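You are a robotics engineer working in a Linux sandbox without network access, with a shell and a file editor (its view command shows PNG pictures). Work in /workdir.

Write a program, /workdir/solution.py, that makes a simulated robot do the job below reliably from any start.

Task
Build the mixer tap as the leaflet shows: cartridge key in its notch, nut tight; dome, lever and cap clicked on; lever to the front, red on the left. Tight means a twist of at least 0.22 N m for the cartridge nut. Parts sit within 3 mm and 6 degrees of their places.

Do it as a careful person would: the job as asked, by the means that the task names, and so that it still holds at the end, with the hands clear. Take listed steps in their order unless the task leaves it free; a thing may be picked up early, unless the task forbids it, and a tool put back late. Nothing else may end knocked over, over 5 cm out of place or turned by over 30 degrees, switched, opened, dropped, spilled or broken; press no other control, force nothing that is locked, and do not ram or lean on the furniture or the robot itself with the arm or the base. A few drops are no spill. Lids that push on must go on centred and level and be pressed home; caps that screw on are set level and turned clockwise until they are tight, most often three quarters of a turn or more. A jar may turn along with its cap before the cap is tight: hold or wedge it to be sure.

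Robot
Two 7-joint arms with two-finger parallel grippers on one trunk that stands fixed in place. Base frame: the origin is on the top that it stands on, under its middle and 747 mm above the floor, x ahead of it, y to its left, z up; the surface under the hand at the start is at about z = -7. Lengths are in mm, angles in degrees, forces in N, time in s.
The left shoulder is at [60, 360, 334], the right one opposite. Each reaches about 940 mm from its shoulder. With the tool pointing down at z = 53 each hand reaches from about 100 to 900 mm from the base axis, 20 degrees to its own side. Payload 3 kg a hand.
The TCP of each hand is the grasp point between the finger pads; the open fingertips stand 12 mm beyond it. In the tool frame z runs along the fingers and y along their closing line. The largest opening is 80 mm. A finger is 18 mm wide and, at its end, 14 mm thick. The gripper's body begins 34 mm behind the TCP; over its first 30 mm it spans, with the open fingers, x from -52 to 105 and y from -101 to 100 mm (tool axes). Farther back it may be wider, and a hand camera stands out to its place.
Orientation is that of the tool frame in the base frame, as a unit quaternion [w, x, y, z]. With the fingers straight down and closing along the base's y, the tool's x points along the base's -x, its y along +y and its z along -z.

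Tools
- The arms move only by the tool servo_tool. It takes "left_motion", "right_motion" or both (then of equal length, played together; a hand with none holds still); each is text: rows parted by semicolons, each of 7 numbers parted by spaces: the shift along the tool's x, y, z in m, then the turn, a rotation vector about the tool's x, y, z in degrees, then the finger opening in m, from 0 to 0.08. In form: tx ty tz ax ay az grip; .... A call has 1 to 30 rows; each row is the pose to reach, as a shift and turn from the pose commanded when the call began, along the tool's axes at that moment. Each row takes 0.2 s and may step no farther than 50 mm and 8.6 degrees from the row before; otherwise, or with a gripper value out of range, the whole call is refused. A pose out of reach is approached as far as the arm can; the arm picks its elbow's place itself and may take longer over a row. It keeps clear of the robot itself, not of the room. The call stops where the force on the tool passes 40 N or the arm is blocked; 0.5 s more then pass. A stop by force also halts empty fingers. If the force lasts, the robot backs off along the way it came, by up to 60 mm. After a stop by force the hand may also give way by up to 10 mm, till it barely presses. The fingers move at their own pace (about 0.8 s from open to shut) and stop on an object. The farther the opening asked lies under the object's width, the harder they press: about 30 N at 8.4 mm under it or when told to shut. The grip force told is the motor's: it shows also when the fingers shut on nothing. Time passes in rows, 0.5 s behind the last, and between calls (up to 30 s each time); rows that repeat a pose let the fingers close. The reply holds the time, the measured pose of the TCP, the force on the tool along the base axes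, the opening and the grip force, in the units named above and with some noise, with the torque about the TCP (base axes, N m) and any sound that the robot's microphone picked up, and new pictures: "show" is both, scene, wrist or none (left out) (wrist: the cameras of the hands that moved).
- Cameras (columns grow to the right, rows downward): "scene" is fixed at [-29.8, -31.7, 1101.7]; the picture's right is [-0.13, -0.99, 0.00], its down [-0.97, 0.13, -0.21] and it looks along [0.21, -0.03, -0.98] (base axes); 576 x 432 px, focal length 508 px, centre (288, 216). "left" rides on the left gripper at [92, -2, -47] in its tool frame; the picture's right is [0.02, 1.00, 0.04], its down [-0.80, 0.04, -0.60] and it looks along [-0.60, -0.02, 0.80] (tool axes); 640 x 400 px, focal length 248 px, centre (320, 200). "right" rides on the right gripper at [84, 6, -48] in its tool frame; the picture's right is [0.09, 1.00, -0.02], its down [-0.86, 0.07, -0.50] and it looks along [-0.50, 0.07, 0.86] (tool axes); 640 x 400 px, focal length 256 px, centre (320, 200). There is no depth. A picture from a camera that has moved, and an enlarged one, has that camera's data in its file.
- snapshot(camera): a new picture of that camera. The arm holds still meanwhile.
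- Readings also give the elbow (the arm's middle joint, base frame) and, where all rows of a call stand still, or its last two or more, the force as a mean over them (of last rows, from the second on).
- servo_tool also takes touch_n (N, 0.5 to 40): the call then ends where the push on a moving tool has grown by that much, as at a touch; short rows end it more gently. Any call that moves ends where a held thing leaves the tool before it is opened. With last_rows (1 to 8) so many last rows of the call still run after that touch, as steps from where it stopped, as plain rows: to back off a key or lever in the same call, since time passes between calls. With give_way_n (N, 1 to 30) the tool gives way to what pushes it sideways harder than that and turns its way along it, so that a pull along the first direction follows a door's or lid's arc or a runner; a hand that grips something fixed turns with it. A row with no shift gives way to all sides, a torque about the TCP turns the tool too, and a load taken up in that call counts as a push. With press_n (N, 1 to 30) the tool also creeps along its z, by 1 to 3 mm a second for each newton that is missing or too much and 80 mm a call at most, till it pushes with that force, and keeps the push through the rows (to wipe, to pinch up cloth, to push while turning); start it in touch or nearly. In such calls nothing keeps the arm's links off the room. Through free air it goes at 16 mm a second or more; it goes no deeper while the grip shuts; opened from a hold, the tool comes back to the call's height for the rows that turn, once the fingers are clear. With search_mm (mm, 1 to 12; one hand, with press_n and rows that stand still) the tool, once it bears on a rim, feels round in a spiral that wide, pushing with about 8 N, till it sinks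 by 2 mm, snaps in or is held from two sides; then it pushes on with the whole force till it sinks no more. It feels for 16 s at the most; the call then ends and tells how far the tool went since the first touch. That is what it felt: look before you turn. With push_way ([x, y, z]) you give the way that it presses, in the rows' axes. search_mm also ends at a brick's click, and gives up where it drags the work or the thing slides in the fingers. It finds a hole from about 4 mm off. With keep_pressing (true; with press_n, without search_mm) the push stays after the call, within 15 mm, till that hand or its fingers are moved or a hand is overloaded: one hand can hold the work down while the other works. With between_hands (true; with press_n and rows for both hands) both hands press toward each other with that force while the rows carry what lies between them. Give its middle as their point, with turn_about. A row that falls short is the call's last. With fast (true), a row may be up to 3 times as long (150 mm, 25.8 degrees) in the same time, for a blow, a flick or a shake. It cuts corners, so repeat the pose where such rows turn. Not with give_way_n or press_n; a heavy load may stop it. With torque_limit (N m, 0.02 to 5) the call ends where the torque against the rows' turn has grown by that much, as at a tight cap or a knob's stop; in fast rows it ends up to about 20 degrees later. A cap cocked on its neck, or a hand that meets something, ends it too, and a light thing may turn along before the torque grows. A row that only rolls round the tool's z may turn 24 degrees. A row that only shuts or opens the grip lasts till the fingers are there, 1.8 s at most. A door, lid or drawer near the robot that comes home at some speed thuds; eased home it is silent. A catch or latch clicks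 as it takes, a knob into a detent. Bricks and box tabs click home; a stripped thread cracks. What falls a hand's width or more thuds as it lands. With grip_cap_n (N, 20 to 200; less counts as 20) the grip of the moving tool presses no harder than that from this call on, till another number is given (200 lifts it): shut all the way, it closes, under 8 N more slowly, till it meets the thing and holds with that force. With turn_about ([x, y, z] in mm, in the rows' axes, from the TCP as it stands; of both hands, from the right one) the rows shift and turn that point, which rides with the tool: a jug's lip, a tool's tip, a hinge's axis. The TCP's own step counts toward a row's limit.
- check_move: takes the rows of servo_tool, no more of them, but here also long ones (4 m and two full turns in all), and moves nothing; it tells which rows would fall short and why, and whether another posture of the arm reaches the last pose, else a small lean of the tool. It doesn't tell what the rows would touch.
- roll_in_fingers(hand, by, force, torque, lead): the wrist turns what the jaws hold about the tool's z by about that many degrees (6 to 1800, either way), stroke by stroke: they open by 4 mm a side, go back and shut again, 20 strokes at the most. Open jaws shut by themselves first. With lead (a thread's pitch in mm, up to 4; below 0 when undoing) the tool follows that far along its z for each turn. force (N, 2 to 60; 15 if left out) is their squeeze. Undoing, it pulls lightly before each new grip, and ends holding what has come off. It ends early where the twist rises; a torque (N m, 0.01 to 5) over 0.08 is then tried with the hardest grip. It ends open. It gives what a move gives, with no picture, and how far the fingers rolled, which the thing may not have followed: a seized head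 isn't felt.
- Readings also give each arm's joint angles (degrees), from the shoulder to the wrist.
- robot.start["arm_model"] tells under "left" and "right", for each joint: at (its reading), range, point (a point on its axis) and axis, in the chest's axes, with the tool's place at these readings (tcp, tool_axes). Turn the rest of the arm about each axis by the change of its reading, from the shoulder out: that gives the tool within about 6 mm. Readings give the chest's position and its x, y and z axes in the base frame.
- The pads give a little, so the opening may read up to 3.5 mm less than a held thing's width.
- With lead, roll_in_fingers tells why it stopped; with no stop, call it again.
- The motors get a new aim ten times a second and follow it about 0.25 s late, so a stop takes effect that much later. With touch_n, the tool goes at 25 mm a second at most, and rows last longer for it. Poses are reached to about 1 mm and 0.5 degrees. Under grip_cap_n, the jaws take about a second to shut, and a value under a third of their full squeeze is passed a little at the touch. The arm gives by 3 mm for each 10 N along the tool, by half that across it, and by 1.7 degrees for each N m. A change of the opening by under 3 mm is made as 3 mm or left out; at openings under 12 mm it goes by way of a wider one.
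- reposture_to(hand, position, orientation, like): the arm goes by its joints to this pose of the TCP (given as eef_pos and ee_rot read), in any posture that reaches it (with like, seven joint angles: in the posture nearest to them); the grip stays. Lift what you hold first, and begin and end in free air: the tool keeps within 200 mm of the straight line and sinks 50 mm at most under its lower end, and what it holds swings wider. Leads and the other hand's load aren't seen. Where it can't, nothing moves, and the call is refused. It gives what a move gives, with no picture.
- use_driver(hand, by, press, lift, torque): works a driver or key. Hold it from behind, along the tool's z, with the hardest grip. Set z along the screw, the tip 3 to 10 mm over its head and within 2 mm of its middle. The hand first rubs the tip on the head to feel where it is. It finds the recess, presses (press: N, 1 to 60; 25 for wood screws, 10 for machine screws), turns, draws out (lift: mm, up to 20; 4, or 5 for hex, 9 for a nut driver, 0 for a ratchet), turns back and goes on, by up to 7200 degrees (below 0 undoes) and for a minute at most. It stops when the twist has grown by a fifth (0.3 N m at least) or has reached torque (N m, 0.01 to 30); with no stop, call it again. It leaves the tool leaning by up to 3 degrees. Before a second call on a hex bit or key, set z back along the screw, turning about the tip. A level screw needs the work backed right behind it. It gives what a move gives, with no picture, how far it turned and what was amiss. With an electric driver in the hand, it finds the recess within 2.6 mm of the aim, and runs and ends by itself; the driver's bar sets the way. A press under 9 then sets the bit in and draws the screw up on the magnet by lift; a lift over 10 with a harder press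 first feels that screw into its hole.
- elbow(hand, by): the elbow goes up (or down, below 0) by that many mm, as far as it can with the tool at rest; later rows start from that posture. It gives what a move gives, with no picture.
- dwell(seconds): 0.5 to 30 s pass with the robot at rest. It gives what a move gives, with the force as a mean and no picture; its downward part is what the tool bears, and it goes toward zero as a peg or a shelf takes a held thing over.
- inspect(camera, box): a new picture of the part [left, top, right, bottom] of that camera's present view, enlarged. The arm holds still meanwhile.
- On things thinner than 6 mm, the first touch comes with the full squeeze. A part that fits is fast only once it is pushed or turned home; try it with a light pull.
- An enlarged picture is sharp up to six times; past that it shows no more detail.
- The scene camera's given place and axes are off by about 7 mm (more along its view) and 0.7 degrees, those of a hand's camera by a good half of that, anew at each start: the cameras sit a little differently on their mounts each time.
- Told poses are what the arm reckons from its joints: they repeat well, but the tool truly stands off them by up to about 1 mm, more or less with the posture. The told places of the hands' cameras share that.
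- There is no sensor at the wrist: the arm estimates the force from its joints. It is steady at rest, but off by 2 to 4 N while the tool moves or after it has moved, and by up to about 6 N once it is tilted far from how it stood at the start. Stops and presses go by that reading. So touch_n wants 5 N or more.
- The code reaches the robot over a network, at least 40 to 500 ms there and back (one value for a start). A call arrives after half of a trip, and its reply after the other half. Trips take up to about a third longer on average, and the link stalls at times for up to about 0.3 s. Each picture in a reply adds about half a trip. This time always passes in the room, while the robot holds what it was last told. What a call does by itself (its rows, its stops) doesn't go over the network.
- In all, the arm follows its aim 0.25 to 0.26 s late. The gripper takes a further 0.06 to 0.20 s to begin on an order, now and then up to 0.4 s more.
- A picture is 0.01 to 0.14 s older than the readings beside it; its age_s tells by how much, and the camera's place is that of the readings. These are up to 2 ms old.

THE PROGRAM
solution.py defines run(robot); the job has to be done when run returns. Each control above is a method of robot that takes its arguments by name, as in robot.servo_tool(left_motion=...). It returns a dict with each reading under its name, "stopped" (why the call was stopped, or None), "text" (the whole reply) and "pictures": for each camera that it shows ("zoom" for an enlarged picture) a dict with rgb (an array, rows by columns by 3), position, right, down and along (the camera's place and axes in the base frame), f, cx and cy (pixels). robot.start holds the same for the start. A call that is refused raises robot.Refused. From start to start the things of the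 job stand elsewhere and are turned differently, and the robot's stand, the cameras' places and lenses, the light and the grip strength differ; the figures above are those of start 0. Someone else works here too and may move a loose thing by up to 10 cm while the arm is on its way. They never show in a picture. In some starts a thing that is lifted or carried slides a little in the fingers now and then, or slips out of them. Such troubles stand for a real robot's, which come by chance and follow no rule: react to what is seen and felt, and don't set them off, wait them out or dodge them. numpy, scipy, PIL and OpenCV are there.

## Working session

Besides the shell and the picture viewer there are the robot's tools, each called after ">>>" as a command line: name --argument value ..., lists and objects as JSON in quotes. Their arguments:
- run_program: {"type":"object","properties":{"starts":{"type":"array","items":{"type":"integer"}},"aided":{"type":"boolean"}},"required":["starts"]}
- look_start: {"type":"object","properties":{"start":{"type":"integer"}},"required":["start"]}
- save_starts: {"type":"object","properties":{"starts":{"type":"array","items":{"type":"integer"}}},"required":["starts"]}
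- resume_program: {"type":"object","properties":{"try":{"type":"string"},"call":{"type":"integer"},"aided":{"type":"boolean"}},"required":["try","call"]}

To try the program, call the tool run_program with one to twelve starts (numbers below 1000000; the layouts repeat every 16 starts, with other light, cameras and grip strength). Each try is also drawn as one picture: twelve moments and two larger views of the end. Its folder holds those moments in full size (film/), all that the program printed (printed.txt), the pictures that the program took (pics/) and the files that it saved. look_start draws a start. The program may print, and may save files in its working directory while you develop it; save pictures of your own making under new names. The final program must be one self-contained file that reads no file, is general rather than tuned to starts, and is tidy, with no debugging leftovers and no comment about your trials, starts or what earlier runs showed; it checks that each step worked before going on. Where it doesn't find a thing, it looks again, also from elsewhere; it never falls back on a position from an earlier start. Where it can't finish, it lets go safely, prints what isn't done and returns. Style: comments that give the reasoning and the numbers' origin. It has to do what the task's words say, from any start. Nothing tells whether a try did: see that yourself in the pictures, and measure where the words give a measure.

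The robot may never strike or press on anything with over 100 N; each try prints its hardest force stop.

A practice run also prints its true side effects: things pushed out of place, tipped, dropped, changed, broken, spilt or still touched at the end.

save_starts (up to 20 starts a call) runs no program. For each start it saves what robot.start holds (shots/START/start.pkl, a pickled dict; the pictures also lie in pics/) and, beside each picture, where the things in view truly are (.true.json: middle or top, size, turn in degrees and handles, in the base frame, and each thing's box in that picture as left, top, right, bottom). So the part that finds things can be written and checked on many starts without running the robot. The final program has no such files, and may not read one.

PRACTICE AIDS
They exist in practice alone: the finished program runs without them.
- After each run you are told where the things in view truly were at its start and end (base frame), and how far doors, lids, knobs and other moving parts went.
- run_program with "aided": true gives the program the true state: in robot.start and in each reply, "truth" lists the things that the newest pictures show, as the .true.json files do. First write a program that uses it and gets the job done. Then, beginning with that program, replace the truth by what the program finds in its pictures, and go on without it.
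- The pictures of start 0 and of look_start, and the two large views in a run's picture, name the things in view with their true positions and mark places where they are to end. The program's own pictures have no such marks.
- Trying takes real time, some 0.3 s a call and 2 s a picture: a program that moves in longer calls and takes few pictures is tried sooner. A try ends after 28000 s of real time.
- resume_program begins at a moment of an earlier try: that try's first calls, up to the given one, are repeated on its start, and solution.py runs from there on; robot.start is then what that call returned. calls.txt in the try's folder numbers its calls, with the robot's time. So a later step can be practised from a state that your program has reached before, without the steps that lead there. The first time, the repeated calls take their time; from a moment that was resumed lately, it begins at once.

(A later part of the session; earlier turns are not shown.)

```bash
cd /workdir && cat src/4_survey.py src/5_arm.py
```

```text
# --------------------------------------------------------------------------------------------
# Finding things on the top
# --------------------------------------------------------------------------------------------

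class Grid:
    """Square cells over all of the top that the hands reach: rows along x, columns along y."""
    corner = np.array([-160.0, -800.0])
    extent = np.array([900.0, 1600.0])

    def __init__(self, cell):
        self.cell = cell
        self.shape = tuple((self.extent / cell).astype(int))
        self.xy = (self.corner + cell * np.indices(self.shape).transpose(1, 2, 0)).astype(np.float32)

    def index(self, points):
        cells = np.round((points[..., :2] - self.corner) / self.cell).astype(int)
        return tuple(np.moveaxis(np.clip(cells, 0, np.array(self.shape) - 1), -1, 0))

    def plan(self, view, image, z):
        """An image of a view, redrawn on the level plane at z."""
        square = np.float32([(0, 0), (1, 0), (0, 1), (1, 1)]) * 40 + view.tool[:2, 3]
        mapping = cv2.getPerspectiveTransform(
            view.project(np.c_[square, np.full(4, z)]).astype(np.float32),
            ((square - self.corner) / self.cell)[:, ::-1].astype(np.float32))
        return cv2.warpPerspective(image, mapping, self.shape[::-1])

    def stamp(self, points, values=1.0):
        """A filter that averages over these offsets."""
        half = int(abs(points[:, :2]).max() / self.cell) + 2
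        kernel = np.zeros((2 * half + 1,) * 2, np.float32)
        np.add.at(kernel, tuple(np.round(points[:, :2] / self.cell + half).astype(int).T), values)
        return kernel / len(points)

    def disc(self, radius):
        return cv2.getStructuringElement(cv2.MORPH_ELLIPSE, (2 * round(radius / self.cell) + 1,) * 2)

    def bar(self, depth, width, yaw):
        half = int(np.hypot(depth, width) / 2 / self.cell)
        cells = np.mgrid[-half:half + 1, -half:half + 1, 0:1][..., 0].transpose(1, 2, 0)
        local = apply(turn(z=-yaw), cells * self.cell)
        return np.all(abs(local) < (depth / 2, width / 2, 1), axis=-1).astype(np.uint8)


FINE, COARSE = Grid(1.25), Grid(2.5)


def likely_spots(view, model, z, allowed, count):
    """Where the view shows the circles and colours of a part's top face, if that lay at z."""
    directions = grain(*slopes_of(FINE.plan(view, view.image, z)), 1.4 if model.kind == 'spout' else 0.8)
    radii = [radius for radius, height in model.shape.circles[:2] if abs(height) < 2]
    rim = np.vstack([around(model.scale * radius, 0, 240) for radius in radii])
    wanted = doubled(unit(rim[:, 1::-1]))  # the plan's columns run along y
    edges = sum(cv2.filter2D(directions[..., k], -1, FINE.stamp(rim, wanted[:, k])) for k in (0, 1))
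    score = edges * FINE.plan(view, view.clear, z) * np.kron(allowed, np.ones((2, 2), bool))
    for name, patch in model.shape.colours:
        patch = model.scale * patch
        plan = FINE.plan(view, view.painted(name), z + patch[0, 2])
        score *= 0.2 + 0.8 * cv2.filter2D(plan, -1, FINE.stamp(patch))
    spots = []
    for _ in range(count):
        row, column = np.unravel_index(score.argmax(), score.shape)
        if score[row, column] > 0.03:
            spots.append(np.r_[FINE.xy[row, column], z])
        cv2.circle(score, (int(column), int(row)), int(model.radius / FINE.cell), 0, -1)
    return spots


def merit_of(views, model, pose):
    """How surely the views show that part there, from 0 to 1."""
    merits = []
    for view in views:
        points, tangents = model.edges(view, pose)
        colour = model.colour_fit(view, pose, model.shape.colours + model.shape.marks)
        if len(points) > 60 and colour is not None:
            merits.append(agreement(view, points, tangents, np.zeros((1, 3)), 0.3)[0] * colour)
    # Glare or a neighbour may spoil one view, so the best one counts for half.
    return float(max(merits) + np.mean(merits)) / 2 if merits else 0.0


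# How high over the top a part's foot usually lies, and at most: the rings wait on stands.
PERCHES = {'body': (0, 0), 'ring': (17, 20), 'stop': (17, 20), 'spout': (10, 35)}


def posed(position, yaw, tip=0.0):
    return placed(turn(z=yaw) @ turn(y=tip), position)


def find(views, model, table, allowed):
    """The likeliest pose of an upright part in the allowed cells, and its merit."""
    usual, highest = PERCHES.get(model.kind, (0, 15))
    levels = table + model.height + np.arange(-14, highest + 14, 2.0)
    tips = (13, 0, 7, 18) if model.kind == 'spout' else (0,)  # it rests on its hub and its nose
    slack = (5, 5, 5, 3, 3, 8) if model.kind == 'spout' else (5, 5, 5, 0, 0, 8)
    found = [(None, 0.0)]
    for view in views:
        for spot in likely_spots(view, model, table + usual + model.height, allowed, 3):
            yaw = 0.0
            if model.shape.marks:
                guesses = [posed(spot, yaw, tips[0]) for yaw in range(0, 360, 5)]
                yaw = heading(best_turn([view], model, guesses)[0][:3, 0])
            guesses = [posed(view.on_level(spot, z), yaw, tip) for tip in tips for z in levels]
            pose, _ = match(views, model, guesses, (1.5, 1.5, 0), slack, step=1.5, keep=1)
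            if model.shape.marks:
                guesses = [posed(pose[:3, 3], yaw + more, tip)
                           for more in range(-16, 17, 2) for tip in tips]
                pose, _ = refine(views, model, best_turn(views, model, guesses)[0], slack, (2.5, 1.5, 1))
            found.append((pose, merit_of(views, model, pose)))
    return max(found, key=lambda sighting: sighting[1])


def shown_as(views, name, z):
    """The coarse cells at level z that some view shows in that colour."""
    return np.any([COARSE.plan(view, view.painted(name) * view.clear, z) > 0.5 for view in views], axis=0)


def opened(mask, figure):
    """The parts of a mask that a figure fits into."""
    return cv2.morphologyEx(mask.astype(np.uint8), cv2.MORPH_OPEN, figure) > 0


def distance_from(mask):
    return COARSE.cell * cv2.distanceTransform((~mask).astype(np.uint8), cv2.DIST_L2, 5)


def robot_heights():
    """The robot's own post and arm bases over the coarse cells, measured in its pictures."""
    x, y = COARSE.xy[..., 0], abs(COARSE.xy[..., 1])
    return np.max([12 * ((abs(x - 50) < 112) & (abs(y - 360) < 96)),
                   45 * (np.hypot(x, y) < 58),
                   100 * ((x < 80) & (y < 28)),
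                   400 * ((x < 25) & (y < 25)),
                   400 * (np.hypot(np.maximum(x - 60, 0), y - 360) < 72)], axis=0)


def wall_heights(views, table):
    """The leaflet, and all beyond the top's far edge: wide areas where no view shows green.
    They are taken to rise from their near edge as the leaflet does, by 60 degrees."""
    wood = opened(shown_as(views, 'warm', table + 12), COARSE.disc(30))
    covered = ~shown_as(views, 'green', table) & ~wood & (COARSE.xy[..., 0] > 360)
    wide = np.any([opened(covered, COARSE.bar(70, 220, yaw)) for yaw in range(-32, 33, 8)], axis=0)
    return np.minimum(np.cumsum(wide, axis=0) * COARSE.cell * np.tan(np.radians(60)), 270)


@dataclass(eq=False)
class Thing:
    model: Model
    pose: np.ndarray

    @property
    def kind(self):
        return self.model.kind

    def ball(self, margin, core=False):
        """The middle and the radius of a ball round it, or round its round core alone."""
        model = self.model
        more = 0 if core else (model.reach - model.radius) / 2
        return apply(self.pose, (more, 0, -model.height / 3)), max(model.radius, model.height * 0.75) + more + margin

    def underside(self):
        """Points on its lower side, in its own frame."""
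        model = self.model
        balls = [around(radius, -radius, 6) + middle for middle, radius in model.shape.limb]
        return np.vstack([around(model.radius, -model.height)] + [model.scale * ball for ball in balls])

    def heights(self, core=True):
        """The z of its upper side over the coarse cells."""
        model, result = self.model, np.full(COARSE.shape, FREE, np.float32)
        if self.kind == 'base':  # 93 x 143 mm, with a low screwed tab at either end
            x, y = np.moveaxis(abs((COARSE.xy - self.pose[:2, 3]) @ self.pose[:2, :2]), -1, 0)
            result[(x < 13) & (y < 94)] = self.pose[2, 3] - 24
            result[(x < 46.5 * model.scale) & (y < 71.5 * model.scale)] = self.pose[2, 3] + 1
            return result
        discs = [(np.add(middle, (0, 0, radius)), radius) for middle, radius in model.shape.limb]
        discs += [((0, 0, top), outer) for _, outer, _, top in model.shape.solids if core]
        for top, radius in discs:
            *middle, z = model.world(self.pose, top)
            inside = np.linalg.norm(COARSE.xy - np.float32(middle), axis=-1) < radius * model.scale
            result[inside] = np.maximum(result[inside], z)
        return result


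FREE = -1000.0  # the height of a cell with nothing on it


def box_points(x, y, z, spacing):
    """Points on the faces of a box that spans these ranges."""
    axes = [np.linspace(*span, int(abs(span[1] - span[0]) / spacing) + 2) for span in (x, y, z)]
    points = np.stack(np.meshgrid(*axes), -1).reshape(-1, 3)
    return points[np.any((points == points.min(0)) | (points == points.max(0)), axis=1)]


def finger_points(opening):
    """Both fingers in the tool frame: 18 x 14 mm at their ends, and bent outward above."""
    half = opening / 2
    one = np.vstack([box_points((-9, 9), (half, half + 14), (-6, TIP), 4),
                     box_points((-10, 10), (half + 10, half + 23), (-22, -20), 6),
                     box_points((-11, 11), (half + 12, half + 32), (-34, -32), 6)])
    return np.vstack([one, one * (1, -1, 1)])


# The gripper's beam, the box on one side of it and the camera on the other, then the wrist.
HAND_POINTS = np.vstack([box_points((-22, 22), (-101, 101), (-100, -34), 9),
                         box_points((-52, -22), (-40, 40), (-84, -42), 10),
                         box_points((22, 108), (-22, 22), (-100, -34), 9),
                         *(around(radius, z, 24) for radius, z in
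                           ((46, -105), (60, -150), (65, -210), (65, -270)))])


class Terrain:
    """The heights of everything that a hand has to keep clear of."""

    def __init__(self, layers):
        self.heights, self.grown = np.max(layers, axis=0).astype(np.float32), {}

    def overlap(self, points, margin):
        """How deep points lie in what stands within a margin round them."""
        if margin not in self.grown:
            self.grown[margin] = cv2.dilate(self.heights, COARSE.disc(margin))
        return float(np.max(self.grown[margin][COARSE.index(points)] - points[:, 2]))

    def room(self, pose, fingers):
        """The room round a hand in steps from 0, where it would collide, to 5. A step is 2.5 mm
        at the fingers and twice that at the rest of the hand, whose shape is known less well."""
        fingers, hand = apply(pose, fingers), apply(pose, HAND_POINTS)
        for step in range(5):
            if self.overlap(fingers, 2.5 * step) > -1 or self.overlap(hand, 5 * step) > -3 * step:
                return step
        return 5


# --------------------------------------------------------------------------------------------
# The arms
# --------------------------------------------------------------------------------------------

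DOWN = turn(y=180)  # fingers down, with the camera on the robot's side of them
WIDE = 80.0         # the largest opening


def hand_yaw(pose):
    """How far the closing line of the fingers is turned from that of DOWN."""
    return heading(pose[:3, 1]) - 90.0


def blend(a, b, part):
    return placed(a @ turn(*part * rotation_vector(inverse(a) @ b)),
                  a[:3, 3] + part * (b[:3, 3] - a[:3, 3]))


def apart(a, b):
    """How different two poses are; a degree counts as a millimetre."""
    step = inverse(a) @ b
    return float(np.linalg.norm([*step[:3, 3], *rotation_vector(step)]))


def told_camera(picture):
    camera = shift(*picture['position'])
    camera[:3, :3] = Rotation.from_matrix(
        np.c_[picture['right'], picture['down'], picture['along']]).as_matrix()
    return camera


def rows_text(start, poses, opening):
    steps = (inverse(start) @ pose for pose in poses)
    return ';'.join(' '.join(f'{value:.5f}' for value in
                             (*step[:3, 3] / 1000, *rotation_vector(step), opening / 1000))
                    for step in steps)


class Arm:
    """One arm with its gripper and its camera."""

    def __init__(self, robot, side):
        self.robot, self.side = robot, side
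        self.sign = 1 if side == 'left' else -1
        self.shoulder = np.add(robot.start['chest position'],
                               robot.start['arm_model'][side]['point'][1])
        self.opening = WIDE
        self.palette = None
        self.read(robot.start)
        self.aim = self.pose
        picture = robot.start['pictures'][side]
        self.focal, self.frame = picture['f'], np.array(picture['rgb'].shape[1::-1])
        self.mount = self.told_mount = inverse(self.pose) @ told_camera(picture)

    def read(self, reply):
        self.reply = reply
        w, *xyz = reply[self.side + '_ee_rot']
        self.pose = shift(*reply[self.side + '_eef_pos'])
        self.pose[:3, :3] = Rotation.from_quat([*xyz, w]).as_matrix()
        self.width = reply[self.side + '_gripper_width']
        self.force = np.array(reply[self.side + '_wrist_force'])
        self.joints = np.array(reply[self.side + '_joint angles'])

    def servo(self, poses, **options):
        """Plays poses as rows, and keeps track of the pose commanded, from which rows count."""
        options[self.side + '_motion'] = rows_text(self.aim, poses, self.opening)
        self.read(self.robot.servo_tool(**options))
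        stopped = self.reply['stopped']
        if 'out of reach' in self.reply['text']:
            stopped = stopped or 'out of reach'
        if not stopped:
            self.aim = poses[-1]
        elif "row's line" in stopped:
            passed = [blend(a, b, part) for a, b in zip([self.aim, *poses], poses)
                      for part in np.linspace(0, 1, 21)]
            self.aim = min(passed, key=lambda pose: apart(pose, self.pose))
        if apart(self.aim, self.pose) > 12 or (stopped and "row's line" not in stopped):
            self.aim = self.pose
        return stopped

    def go(self, *targets, pace=40.0, **options):
        """Moves through the targets in straight lines, by `pace` mm a row. Returns why it
        stopped early, or None."""
        poses = []
        for a, b in zip((self.aim, *targets), targets):
            step = inverse(a) @ b
            count = int(max(np.linalg.norm(step[:3, 3]) / pace,
                            np.linalg.norm(rotation_vector(step)) / 8.3)) + 1
            poses += [blend(a, b, (k + 1) / count) for k in range(count)]
        for rows in np.array_split(poses, -(-len(poses) // 20)):  # 20 rows: under half a turn
            stopped = self.servo(list(rows), **options)
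            if stopped:
                return stopped
        return None

    def move(self, *targets, **options):
        """Like `go`, for moves that should meet nothing."""
        stopped = self.go(*targets, **options)
        if stopped:
            raise Trouble(f'the {self.side} hand was stopped: {stopped}')

    def set_opening(self, opening, **options):
        self.opening = float(np.clip(opening, 0, WIDE))
        self.servo([self.aim] * 3, **options)

    def bearing(self, point):
        return heading(point - self.shoulder)

    def twist(self, pose):
        """The angle of the last joint at a pose, counted from the middle of its range."""
        return wrap(self.sign * (hand_yaw(pose) - self.bearing(apply(pose, (0, 0, -207)))) + 45)

    def strain(self, pose):
        """From 0 for an easy pose to 1 at the end of the wrist's turn or of the elbow's range.
        The wrist's centre lies 207 mm behind the TCP and 88 mm toward the shoulder."""
        out = apply(pose, (0, 0, -207)) - self.shoulder
        stretch = np.hypot(np.linalg.norm(out[:2]) - 88, out[2])
        return max(ramp(abs(self.twist(pose)), 120, 160), ramp(stretch, 270, 205), ramp(stretch, 660, 725))

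    def arc(self, a, b, turning=(0.0, 1.0), spacing=1.0):
        """Poses that swing round the shoulder from a to b. The wrist turns the way it can,
        during the given part of the swing."""
        ends = np.array([(np.linalg.norm((pose[:3, 3] - self.shoulder)[:2]),
                          self.bearing(pose[:3, 3]), pose[2, 3]) for pose in (a, b)])
        swing = ends[1, 1] - ends[0, 1]
        rough = self.sign * (self.twist(b) - self.twist(a))
        twist = rough + wrap(hand_yaw(b) - hand_yaw(a) - swing - rough)
        count = max((abs(swing) + abs(twist) / np.ptp(turning)) / 8, gap(a, b) / 24)
        poses = []
        for part in np.linspace(0, 1, int(count / spacing) + 2):
            radius, bearing, z = ends[0] + part * (ends[1] - ends[0])
            position = apply(turn(z=bearing), (radius, 0, 0)) + (*self.shoulder[:2], z)
            turned = ramp(part, *turning)
            poses.append(placed(turn(z=part * swing + turned * twist)
                                @ blend(a, turn(z=-swing - twist) @ b, turned), position))
        return poses

    def reaches(self, poses):
        text = rows_text(self.aim, poses, self.opening)
        return 'fall short' not in self.robot.check_move(**{self.side + '_motion': text})['text']

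    def view_of(self, picture, rgb=None, factor=1):
        self.pose = told_camera(picture) @ inverse(self.told_mount)
        return View(picture['rgb'] if rgb is None else rgb, factor * picture['f'],
                    (factor * picture['cx'], factor * picture['cy']),
                    self.pose @ self.mount, self.pose, self.width, self.palette)

    def enlarge(self, corner, size):
        box = [int(round(value)) for value in (*corner, *(corner + size))]
        return self.robot.inspect(camera=self.side, box=box)['pictures']['zoom']

    def look(self, point, radius):
        """An enlarged view of a ball round a point."""
        local = apply(inverse(self.pose @ self.mount), point)
        distance = np.linalg.norm(local)
        part = np.clip(2 * radius * self.focal * distance / local[2] ** 2 / self.frame[1], 0.2, 1)
        size = self.frame * round(part * 40) / 40  # whole pixels, in the frame's own proportions
        middle = self.frame / 2 + self.focal * local[:2] / local[2]
        return self.view_of(self.enlarge(np.clip(middle - size / 2, 0, self.frame - size).round(), size))

    def overview(self):
        """The whole view at twice the resolution, from four enlarged quarters. Each has an
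        exposure of its own, which is matched to that of the plain picture."""
        plain = self.robot.snapshot(camera=self.side)['pictures'][self.side]
        rgb = cv2.resize(plain['rgb'], None, fx=2, fy=2).astype(np.float32)
        width, height = self.frame
        for u, v in itertools.product((0, width), (0, height)):
            quarter = rgb[v:v + height, u:u + width]
            sharp = self.enlarge(np.array([u, v]) / 2, self.frame / 2)['rgb']
            quarter[:] = sharp * np.median(quarter / np.maximum(sharp, 1), axis=(0, 1))
        return self.view_of(plain, rgb, 2)

    def calibrate(self):
        """The camera's told place is several mm off. The pads show where it truly is against
        the grasp point, which is all that matters for gripping and fitting."""
        views = []
        for opening, sides in ((14.0, [0]), (WIDE, [-1, 1])):
            self.set_opening(opening)
            for side in sides:
                view = self.look(apply(self.pose, (0, 45 * side, 2)), 21)
                views.append(view.seen_from(self.mount))
        pads, share = match(views, Pads, [np.eye(4)], (12, 10, 15), (20, 20, 20, 2, 2, 2), step=1.2)
        if share < 0.7:
            raise Trouble(f'the {self.side} camera does not show the finger pads')
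        self.mount = inverse(pads) @ self.mount
```

```bash
cd /workdir && cat src/6_job.py dev/x1.py dev/rec.py dev/build.py dev/guard.py dev/show.py
```

```text
# --------------------------------------------------------------------------------------------
# The job
# --------------------------------------------------------------------------------------------

@dataclass
class Step:
    """One of the leaflet's steps. Heights are of the part's origin over the body's rim."""
    kind: str
    name: str
    tips: float    # where the fingertips go, from the part's origin
    width: float   # the part's width there
    entry: float   # the height at which it first meets the tap
    seat: float    # the height at which it is home
    facing: float = None  # where its x points, counted from the tap's back; None if it is round


STEPS = [
    Step('ring', 'lower glide ring', -6.2, 51.4, 6.2, -53.5),
    Step('spout', 'spout', -16.0, 51.3, 35.5, -18.0, 180),
    Step('ring', 'upper glide ring', -6.2, 51.4, 6.2, -11.8),
    Step('cartridge', 'cartridge', 2.0, 22.8, 33.8, 0.0, 0),
    Step('nut', 'cartridge nut', -13.0, 46.6, 17.7, 3.0),
    Step('stop', 'heat stop ring', -6.5, 32.6, 20.6, 10.8),
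    Step('dome', 'dome', -23.0, 53.2, 30.3, 15.5),
    Step('lever', 'lever', -20.0, 45.4, 57.0, 43.0, 180),
    Step('cap', 'red and blue cap', -5.0, 17.6, 56.0, 48.0, 90),
]

# The plainest parts are looked for first; their spots are then left out for the others.
SEARCH_ORDER = ['cartridge', 'stop', 'cap', 'lever', 'ring', 'nut', 'spout', 'dome']
ROOM_COST = [np.inf, 70, 30, 12, 4, 0]  # by Terrain.room, in the units of one degree of tilt
TILTS = (0, -10, 10, -20, 20, -30, 30)  # of the hand, about the fingers' closing line
TWISTS = (-100, 0, 100)  # the wrist's turns from which the body is measured
PLAY = 9.0    # how much wider than a part the fingers open
HOVER = 60.0  # how far over its grip a part is looked at


@dataclass
class Plan:
    cost: float
    arm: Arm
    thing: Thing
    grip: np.ndarray  # the hand's pose in the part's frame
    spin: float       # where the part's x will point on the tap


def raised(pose, by):
    return shift(z=by) @ pose


class Job:
    def __init__(self, robot):
        self.robot = robot
        self.arms = [Arm(robot, 'left'), Arm(robot, 'right')]
        self.table, self.scale = -5.0, 0.98  # first guesses, until the body has been measured
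        self.ground = np.maximum(robot_heights(), 300 * (COARSE.xy[..., 0] > 400))
        self.body = self.base = None
        self.loose, self.fitted = [], []
        self.taps = {}  # the body's pose as each arm reckons it

    def model(self, kind, **options):
        return Model(kind, self.scale, **options)

    def terrain(self, coreless=(), without=()):
        things = [t for t in (self.base, self.body, *self.loose, *self.fitted) if t and t not in without]
        return Terrain([self.ground] + [thing.heights(thing not in coreless) for thing in things])

    # ---- Getting about

    def route(self, arm, start, target, terrain, load=()):
        """The lowest way from start to target that keeps hand and load well off everything."""
        points = np.vstack([HAND_POINTS, finger_points(max(arm.width, arm.opening)), *load])
        routes = []
        for turning in ((0, 1), (0.5, 1), (0, 0.5), (0.3, 0.7)):
            poses = arm.arc(start, target, turning)
            needs = []
            for pose in poses:
                at = apply(pose, points)
                # Loose things may have been moved meanwhile; none stands higher than 66 mm.
                needs.append(pose[2, 3] + max(terrain.overlap(at, 15) + 15,
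                                              self.table + 75 - at[:, 2].min(), 0))
            needs = maximum_filter1d(needs, 3)
            heights = np.minimum(np.maximum.accumulate(needs), np.maximum.accumulate(needs[::-1])[::-1])
            routes.append((heights.mean() + 0.3 * len(poses),
                           [raised(pose, z - pose[2, 3]) for pose, z in zip(poses, heights)]))
        return min(routes, key=lambda route: route[0])[1] + [target]

    def travel(self, arm, target, load=()):
        first, *rest = self.route(arm, arm.aim, target, self.terrain(), load)
        # The arm cuts corners, so it waits a row at both ends of the level part.
        arm.move(first, first, *rest[:-1], *rest[-2:], pace=30)

    def make_way_for(self, arm):
        for other in self.arms:
            rest = shift(200, 735 * other.sign, 400) @ turn(z=70 * other.sign) @ DOWN
            if other is not arm and gap(other.pose, rest) > 20:
                self.travel(other, rest)

    # ---- Looking

    def go_aloft(self, x=300.0, y=170.0, z=500.0):
        """Brings both cameras over the top, looking straight down."""
        for arm in self.arms:
            if arm.pose[2, 3] < 380:
                self.travel(arm, shift(460, 300 * arm.sign, 400) @ DOWN)
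        for arm in self.arms:
            tool = DOWN @ turn(y=35)
            self.travel(arm, shift(x, y * arm.sign, z) @ tool @ shift(*-arm.mount[:3, 3]))

    def survey(self, wanted):
        views = [arm.overview() for arm in self.arms]
        for arm, view in zip(self.arms, views):
            arm.palette = view.palette = Palette(view)
        walls, robot = wall_heights(views, self.table), robot_heights()
        allowed = (walls == 0) & (robot < 20)
        if self.body is None:
            self.find_tap(views, allowed)
        allowed &= distance_from(self.body.heights() > FREE) > 20
        self.loose = []
        for kind in sorted(wanted, key=SEARCH_ORDER.index):
            model = self.model(kind)
            pose, merit = find(views, model, self.table, allowed)
            if merit > 0.12:
                self.loose.append(Thing(model, pose))
                allowed &= np.linalg.norm(COARSE.xy - pose[:2, 3], axis=-1) > model.radius + 8
        # The board is 12 mm thick. Whatever else covers the top is taken to be as high as a carton.
        board = cv2.morphologyEx(opened(shown_as(views, 'warm', self.table + 12), COARSE.disc(3)).astype(np.uint8),
                                 cv2.MORPH_CLOSE, COARSE.disc(10))
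        board = (board > 0) & (distance_from(opened(board, COARSE.disc(45))) < 25)
        known = board | (walls > 0) | (robot > 0) | (self.things_heights() > FREE)
        others = opened(~shown_as(views, 'green', self.table) & (distance_from(known) > 45)
                        & (COARSE.xy[..., 0] > 200), COARSE.disc(10))
        self.ground = np.max([np.where(layer > 0, layer + foot, FREE) for layer, foot in
                              ((robot, 0), (walls, self.table), (12 * board, self.table), (80 * others, self.table))], axis=0)

    def things_heights(self):
        return np.max([t.heights() for t in (self.base, self.body, *self.loose, *self.fitted)], axis=0)

    def find_tap(self, views, allowed):
        model = self.model('body')
        pose, merit = find(views, model, self.table, allowed)
        if merit < 0.15:
            raise Trouble("the tap's body is not in sight")
        base = self.model('base')
        foot = raised(pose, base.height - model.height)[:3, 3]
        guess, _ = best_turn(views, base, [posed(foot, yaw) for yaw in range(-90, 90, 2)])
        guess, _ = refine(views, base, guess, (2, 2, 2, 0, 0, 5), (4, 3, 2))
        self.base = Thing(base, guess)
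        self.body = Thing(model, placed(guess, pose[:3, 3]))
        self.table = pose[2, 3] - model.height

    def measure_tap(self, arm):
        """The body's pose as this arm reckons it, and the kit's scale, from three sides."""
        views, middle = [], self.body.pose[:3, 3]
        terrain, fingers = self.terrain(), finger_points(arm.opening)
        for twist in TWISTS:
            yaw = arm.bearing(middle) + arm.sign * (twist - 45)
            pose = shift(*middle) @ turn(z=yaw) @ shift(z=45) @ DOWN
            while terrain.room(pose, fingers) < 5:
                pose = raised(pose, 10)
            self.travel(arm, pose)
            views.append(arm.look(middle - (0, 0, 8), 32))
        if not self.taps:
            self.scale = self.measure_scale(views)
        model = self.model('body', round_only=True)
        pose, share = match(views, model, [self.body.pose], (4, 4, 6), (5, 5, 5, 0, 0, 0))
        if share < 0.4:
            raise Trouble("the tap's rim does not show clearly")
        self.taps[arm] = [refine([view], model, pose, (2, 2, 0, 0, 0, 0))[0][:3, 3] for view in views]
        model = self.model('body')
        pose, _ = best_turn(views, model, [posed(pose[:3, 3], yaw) for yaw in range(0, 360, 2)])
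        self.body = Thing(model, refine(views, model, pose, (1, 1, 1, 0, 0, 10))[0])
        self.table = pose[2, 3] - model.height

    def measure_scale(self, views):
        def fit(scale, guess, span):
            return match(views, Model('body', scale, round_only=True), [guess], span, (5, 5, 5, 0, 0, 0), keep=1)
        rough = {scale: fit(scale, self.body.pose, (4, 4, 6)) for scale in np.arange(0.9, 1.07, 0.015)}
        scale = max(rough, key=lambda scale: rough[scale][1])
        scales = scale + np.linspace(-0.024, 0.024, 17)
        shares = np.array([fit(other, rough[scale][0], (0, 0, 0))[1] for other in scales])
        return float(np.average(scales, weights=ramp(shares, shares.max() - 0.1, shares.max())))

    def seat(self, arm, step, grip, spin):
        """The hand's pose when the part that it holds by this grip is home."""
        pose = shift(*self.body.pose[:3, 3]) @ turn(z=spin) @ grip
        middle = [np.interp(arm.twist(pose), TWISTS, values) for values in np.transpose(self.taps[arm])]
        return raised(shift(*middle) @ turn(z=spin) @ grip, self.scale * step.seat)

    def over(self, step):
        """How far over its seat a part hangs clear of the tap."""
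        top = max(t.heights().max() for t in (self.body, *self.fitted) if t.kind != 'spout')
        return top + 18 + self.model(step.kind).height - self.body.pose[2, 3] - self.scale * step.seat

    # ---- Choosing a grip

    def plans(self, step, thing):
        """The ways to take a part and to fit it, the easiest first."""
        fingers = finger_points(self.scale * step.width + PLAY)
        at_part = self.terrain(coreless=[thing])
        at_tap = self.terrain(coreless=[self.body, *self.fitted], without=[thing])
        back = heading((self.body if step.kind == 'cartridge' else self.base).pose[:3, 0])
        over = self.over(step)

        def cost(arm, pose, terrain, lift):
            strain = max(arm.strain(raised(pose, z)) for z in (0, lift / 2, lift))
            return np.inf if strain >= 1 else 40 * strain ** 2 + ROOM_COST[terrain.room(pose, fingers)]

        plans = []
        for arm, tilt in itertools.product(self.arms, TILTS):
            depth = TIP * np.cos(np.radians(tilt)) + 7 * abs(np.sin(np.radians(tilt)))
            level = shift(z=self.scale * step.tips + depth) @ DOWN @ turn(y=tilt)
            yaws = range(0, 360, 10)
            ends = {yaw: self.seat(arm, step, level, back + (step.facing or 0) + yaw) for yaw in yaws}
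            end_costs = {yaw: cost(arm, raised(end, self.short(step, level)), at_tap, over) for yaw, end in ends.items()}
            for yaw in yaws:
                grip = turn(z=yaw) @ level
                start = thing.pose @ grip
                end = min(yaws if step.facing is None else [yaw], key=lambda other: end_costs[other]
                          + 0.01 * abs(arm.twist(ends[other]) - arm.twist(start)))
                total = cost(arm, start, at_part, 110) + end_costs[end] + abs(tilt) + 5 * (tilt != 0)
                total += 0.01 * (gap(arm.pose, start) + abs(arm.twist(start) - arm.twist(arm.pose)))
                if step.kind == 'cartridge':  # the camera must not have the neck before the key
                    total += 40 * ramp(abs(wrap(yaw)), 80, 40)
                if total < np.inf:
                    plans.append(Plan(total, arm, thing, grip, back + (step.facing or 0) + end - yaw))
        return sorted(plans, key=lambda plan: plan.cost)

    def short(self, step, grip):
        """How far over its seat a part is let go, since the palm would meet the body's rim."""
        palm = apply(grip, [(x, 0, -34) for x in (-22, 22)])[:, 2].min()
        return max(5 - palm - self.scale * step.seat, 0)

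    def choose(self, step, things):
        """The easiest plan that the arm says it can follow."""
        plans = sorted((plan for thing in things for plan in self.plans(step, thing)), key=lambda plan: plan.cost)
        refused = []
        for plan in plans:
            arm, start = plan.arm, plan.thing.pose @ plan.grip
            if any(arm is other and np.linalg.norm(rotation_vector(inverse(pose) @ start)) + gap(pose, start) < 12
                   for other, pose in refused):
                continue
            self.make_way_for(arm)
            end = self.seat(arm, step, plan.grip, plan.spin)
            hover, over = raised(start, 110), raised(end, self.over(step))
            if arm.reaches([*arm.arc(arm.pose, hover, spacing=6)[1:], start,
                            *arm.arc(hover, over, spacing=6), raised(end, self.short(step, plan.grip))]):
                return plan
            refused.append((arm, start))
            if len(refused) > 40:
                break
        raise Trouble(f'no hand gets at the {step.name}')

    # ---- Taking a part

    def locate(self, views, thing):
        """Measures a loose part closely."""
        model, pose = thing.model, thing.pose
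        if thing.kind == 'spout':
            guesses = [pose @ turn(x, y, z) for x in (-4, 0, 4) for y in (-4, 0, 4) for z in (-2, 0, 2)]
            pose, share = match(views, model, guesses, (4, 4, 6), (5, 5, 5, 8, 8, 8))
        else:
            guesses = [pose @ turn(x, y) for x in (0, -5, 5) for y in (0, -5, 5)]
            pose, share = match(views, self.model(thing.kind, round_only=True), guesses, (4, 4, 6), (5, 5, 5, 5, 5, 0), keep=6)
            if model.shape.marks:
                pose, merit = best_turn(views, model, [pose @ turn(z=yaw) for yaw in range(0, 360, 2)])
                pose, share = refine(views, model, pose, (2, 2, 2, 2, 2, 20))
        colour = model.colour_fit(views[-1], pose, model.shape.colours + model.shape.marks)
        log('LOCATE', thing.kind, P(thing.pose), '->', P(pose), round(share, 2), colour)
        if share < 0.3:
            raise Trouble(f'the {thing.kind} is not where it was seen')
        thing.pose = pose

    def take(self, step):
        things, views = [thing for thing in self.loose if thing.kind == step.kind], []
        plan = self.choose(step, things)
        for _ in range(3):
            arm, thing = plan.arm, plan.thing
            arm.opening = WIDE
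            self.travel(arm, raised(thing.pose @ plan.grip, HOVER))
            views.append(arm.look(*thing.ball(8)))
            self.locate(views, thing)
            plan = self.choose(step, [thing])
            if plan.arm is arm and np.linalg.norm(rotation_vector(inverse(arm.pose) @ thing.pose @ plan.grip)) < 12:
                break
        else:
            raise Trouble(f'no steady way to take the {step.name}')
        log('PLAN', arm.side, round(plan.cost), P(thing.pose @ plan.grip), round(plan.spin))
        width = self.scale * step.width
        arm.set_opening(width + PLAY)
        near = -self.scale * step.tips + 6
        arm.move(thing.pose @ shift(z=near) @ plan.grip, pace=5, touch_n=8)
        arm.move(thing.pose @ plan.grip, pace=3, touch_n=8)
        arm.set_opening(0)
        if not -4 < arm.width - width < 1.5:
            raise Trouble(f'the fingers did not close on the {step.name}')
        plan.grip = inverse(thing.pose) @ arm.pose
        self.loose.remove(thing)
        self.check_hold(plan)
        arm.move(thing.pose @ shift(z=20) @ plan.grip, pace=4)
        return plan

    def check_hold(self, plan):
        """Measures how the part now sits in the fingers."""
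        arm, thing = plan.arm, plan.thing
        thing.pose = arm.pose @ inverse(plan.grip)
        view = arm.look(*thing.ball(8, core=True))
        guesses = [arm.pose @ turn(y=tip) @ inverse(plan.grip) for tip in range(-30, 31, 3)]
        pose, share = match([view], thing.model, guesses, (6, 0.8, 6), (4, 0.5, 4, 1, 8, 2), axes=arm.pose[:3, :3], keep=6)
        d = inverse(arm.pose) @ pose @ plan.grip
        log('HOLD', thing.kind, d[:3, 3], rotation_vector(d), round(share, 2))
        if share < 0.3:
            raise Trouble(f'the {thing.kind} does not show in the fingers')
        thing.pose, plan.grip = pose, inverse(pose) @ arm.pose


def put(job,step,plan,extra=6,touch=8):
    arm,thing=plan.arm,plan.thing
    seat=lambda:job.seat(arm,step,plan.grip,plan.spin)
    H=lambda:((arm.pose@inverse(plan.grip))[2,3]-job.taps[arm][0][2])/job.scale
    job.travel(arm,raised(seat(),job.over(step)),[apply(inverse(plan.grip),thing.underside())])
    job.check_hold(plan)
    arm.move(raised(seat(),job.over(step)-8),raised(seat(),job.scale*(step.entry-step.seat)+3),pace=4,touch_n=8)
    sh=job.short(step,plan.grip)
    st=arm.go(raised(seat(),job.scale*(step.entry-step.seat)+2),raised(seat(),sh or -extra),pace=2,touch_n=touch)
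    log('PUT',step.kind,st,'H %.2f'%H(),'expected',step.seat+sh,'xy err',(arm.pose-seat())[:2,3])
    job.check_hold(plan);log('H seen %.2f'%H())
def leave(job,step,plan):
    arm,thing=plan.arm,plan.thing
    arm.set_opening(job.scale*step.width+PLAY)
    thing.pose=job.seat(arm,step,plan.grip,plan.spin)@inverse(plan.grip);job.fitted.append(thing)
    arm.move(placed(arm.pose,(*arm.pose[:2,3],max(t.heights().max() for t in job.fitted+[job.body])+25)),pace=15)
    arm.set_opening(WIDE)
    try: job.locate([arm.look(*thing.ball(12,core=True))],thing)
    except Trouble as e: log(e)
def run(robot):
    job=Job(Spy(robot));job.go_aloft()
    for a in job.arms: a.calibrate()
    job.survey([s.kind for s in STEPS])
    for a in job.arms:
        job.make_way_for(a);job.measure_tap(a);log(job.scale,np.array(job.taps[a]).ravel(),P(job.body.pose))
    for k,step in enumerate(STEPS[:5]):
        dump(job,k);plan=job.take(step);put(job,step,plan)
        if k<4: leave(job,step,plan)
    pickle.dump((plan.arm.side,plan.grip,plan.spin),open('plan.pkl','wb'));dump(job,'nut')
import pickle,os,sys
np.set_printoptions(suppress=True,precision=2,linewidth=200)
def log(*a):
    with open('log.txt','a') as f: print(*a,file=f)
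def P(p): return '[%.1f %.1f %.1f|y%.1f l%.1f]'%(*p[:3,3],heading(p[:3,0]) if p[2,2]>0 else wrap(hand_yaw(p)),min(lean(p),180-lean(p)))
_n=[0];_view_of=Arm.view_of
def view_of(self,picture,rgb=None,factor=1):
    v=_view_of(self,picture,rgb,factor);_n[0]+=1;v.n=_n[0];os.makedirs('v',exist_ok=True)
    raw=np.clip(picture['rgb'] if rgb is None else rgb,0,255).astype(np.uint8)
    who=sys._getframe(2).f_code.co_name
    pickle.dump((dict(rgb=raw,focal=v.focal,centre=v.centre+.5,camera=v.camera,tool=v.tool,opening=v.opening),self.palette and vars(self.palette)),open(f'v/{v.n:03d}_{self.side}_{who}.pkl','wb'))
    log('   view',v.n,who);return v
Arm.view_of=view_of
class Spy:
    def __init__(s,r): s.r=r;s.start=r.start;s.Refused=r.Refused;s.n=0
    def __getattr__(s,name):
        def call(**k):
            s.n+=1;r=getattr(s.r,name)(**k)
            if name not in('inspect','snapshot'):
                side=k.get('hand') or ('left' if 'left_motion' in k else 'right');rows=k.get(side+'_motion','').count(';')+1
                extra=' | '.join(l for l in r['text'].split('\n') if l and 'joints allow' not in l and not l.startswith(('left_','right_','chest','time')))
                st=''
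                if side+'_eef_pos' in r: st='%s w%.1f F%s T%s q%s'%(r[side+'_eef_pos'],r[side+'_gripper_width'],np.round(r[side+'_wrist_force']).astype(int).tolist(),np.round(r[side+'_wrist_torque'],2).tolist(),np.round(r[side+'_joint angles']).astype(int).tolist())
                log(' #%d'%s.n,name.replace('servo_tool','s'),side[0],rows,{a:b for a,b in k.items() if 'motion' not in a} or '',st.replace(', ',','),extra[:400])
            return r
        return call
def dump(job,name):
    r=job.robot;job.robot=None
    for a in job.arms: a.robot=None;a.reply=None
    st={k:v for k,v in vars(job).items() if k not in('arms','taps','loose','fitted','body','base')}
    T=lambda t:(t.kind,t.pose)
    pickle.dump((st,[{k:(vars(v) if k=='palette' else v) for k,v in vars(a).items() if k in('mount','told_mount','palette','opening','focal','frame','shoulder','side','sign','aim')} for a in job.arms],[job.taps.get(a) for a in job.arms],[T(t) for t in job.loose],[T(t) for t in job.fitted],T(job.body),T(job.base),r.n),open(f'state_{name}.pkl','wb'))
    job.robot=r
    for a in job.arms: a.robot=r
    log('STATE',name,'call',r.n)
def undump(robot,path):
    st,arms,taps,loose,fitted,body,base,n=pickle.load(open(path,'rb'));job=Job.__new__(Job);vars(job).update(st);job.robot=Spy(robot);job.robot.n=n;job.arms=[]
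    for d in arms:
        a=Arm.__new__(Arm);vars(a).update(d);a.robot=job.robot;a.palette=Palette.__new__(Palette);vars(a.palette).update(d['palette']);job.arms.append(a)
    r=job.robot.dwell(seconds=.5)
    for a in job.arms: a.read(r);a.aim=getattr(a,'aim',a.pose)
    T=lambda t:Thing(job.model(t[0]),t[1])
    job.taps=dict(zip(job.arms,taps));job.loose=[T(t) for t in loose];job.fitted=[T(t) for t in fitted];job.body=T(body);job.base=T(base);return job
_servo=Arm.servo
def servo(self,poses,**o):
    r=_servo(self,poses,**o);log('      err',(self.pose-self.aim)[:3,3],rotation_vector(self.pose@inverse(self.aim)));return r
Arm.servo=servo
import glob,sys
src=''.join(open(f).read() for f in sorted(glob.glob('/workdir/src/*.py'))).rstrip()+'\n'
open('/workdir/dev/sol.py','w').write(src)
extra=''.join('\n\n'+open(f'/workdir/dev/{n}.py').read() for n in sys.argv[1:])
open('/workdir/solution.py','w').write(src+extra)
_run=run
def run(robot):
    import traceback
    try: _run(robot)
    except Exception as e:
        open('crash.txt','w').write(traceback.format_exc());print('CRASH',repr(e)[:200],traceback.extract_tb(e.__traceback__)[-1].lineno)
import sys;sys.path.insert(0,'/workdir/dev')
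from sol import *;from data import *;from mont import mont
np.set_printoptions(suppress=True,precision=2,linewidth=200)
def crop(v,point,radius,fits=(),size=300,text=''):
    c=v.project(np.array(point,float));h=radius/v.pixel_size(np.array(point,float));k=size/2/h
    A=np.array([[k,0,size/2-k*c[0]],[0,k,size/2-k*c[1]]]);im=np.clip(cv2.warpAffine(getattr(v,'raw',v.image),A,(size,size),flags=cv2.INTER_CUBIC),0,255).astype(np.uint8)
    for (m,p),col in zip(fits,[(255,0,255),(0,255,255),(255,255,0)]):
        for u in v.project(m.edges(v,p)[0]): cv2.circle(im,tuple(np.round((A@np.r_[u,1])*4).astype(int).tolist()),3,col,-1,cv2.LINE_AA,2)
    cv2.putText(im,text,(3,14),0,.45,(255,255,0));return im
def load(run,n):
    d,p=pickle.load(open(glob.glob(f'/workdir/runs/{run}*/v/{n:03d}_*')[0],'rb'));v=View(**d,palette=None);v.raw=d['rgb']
    if p: v.palette=Palette.__new__(Palette);vars(v.palette).update(p)
    elif v.size[0]>1000: v.palette=Palette(v)
    return v
```

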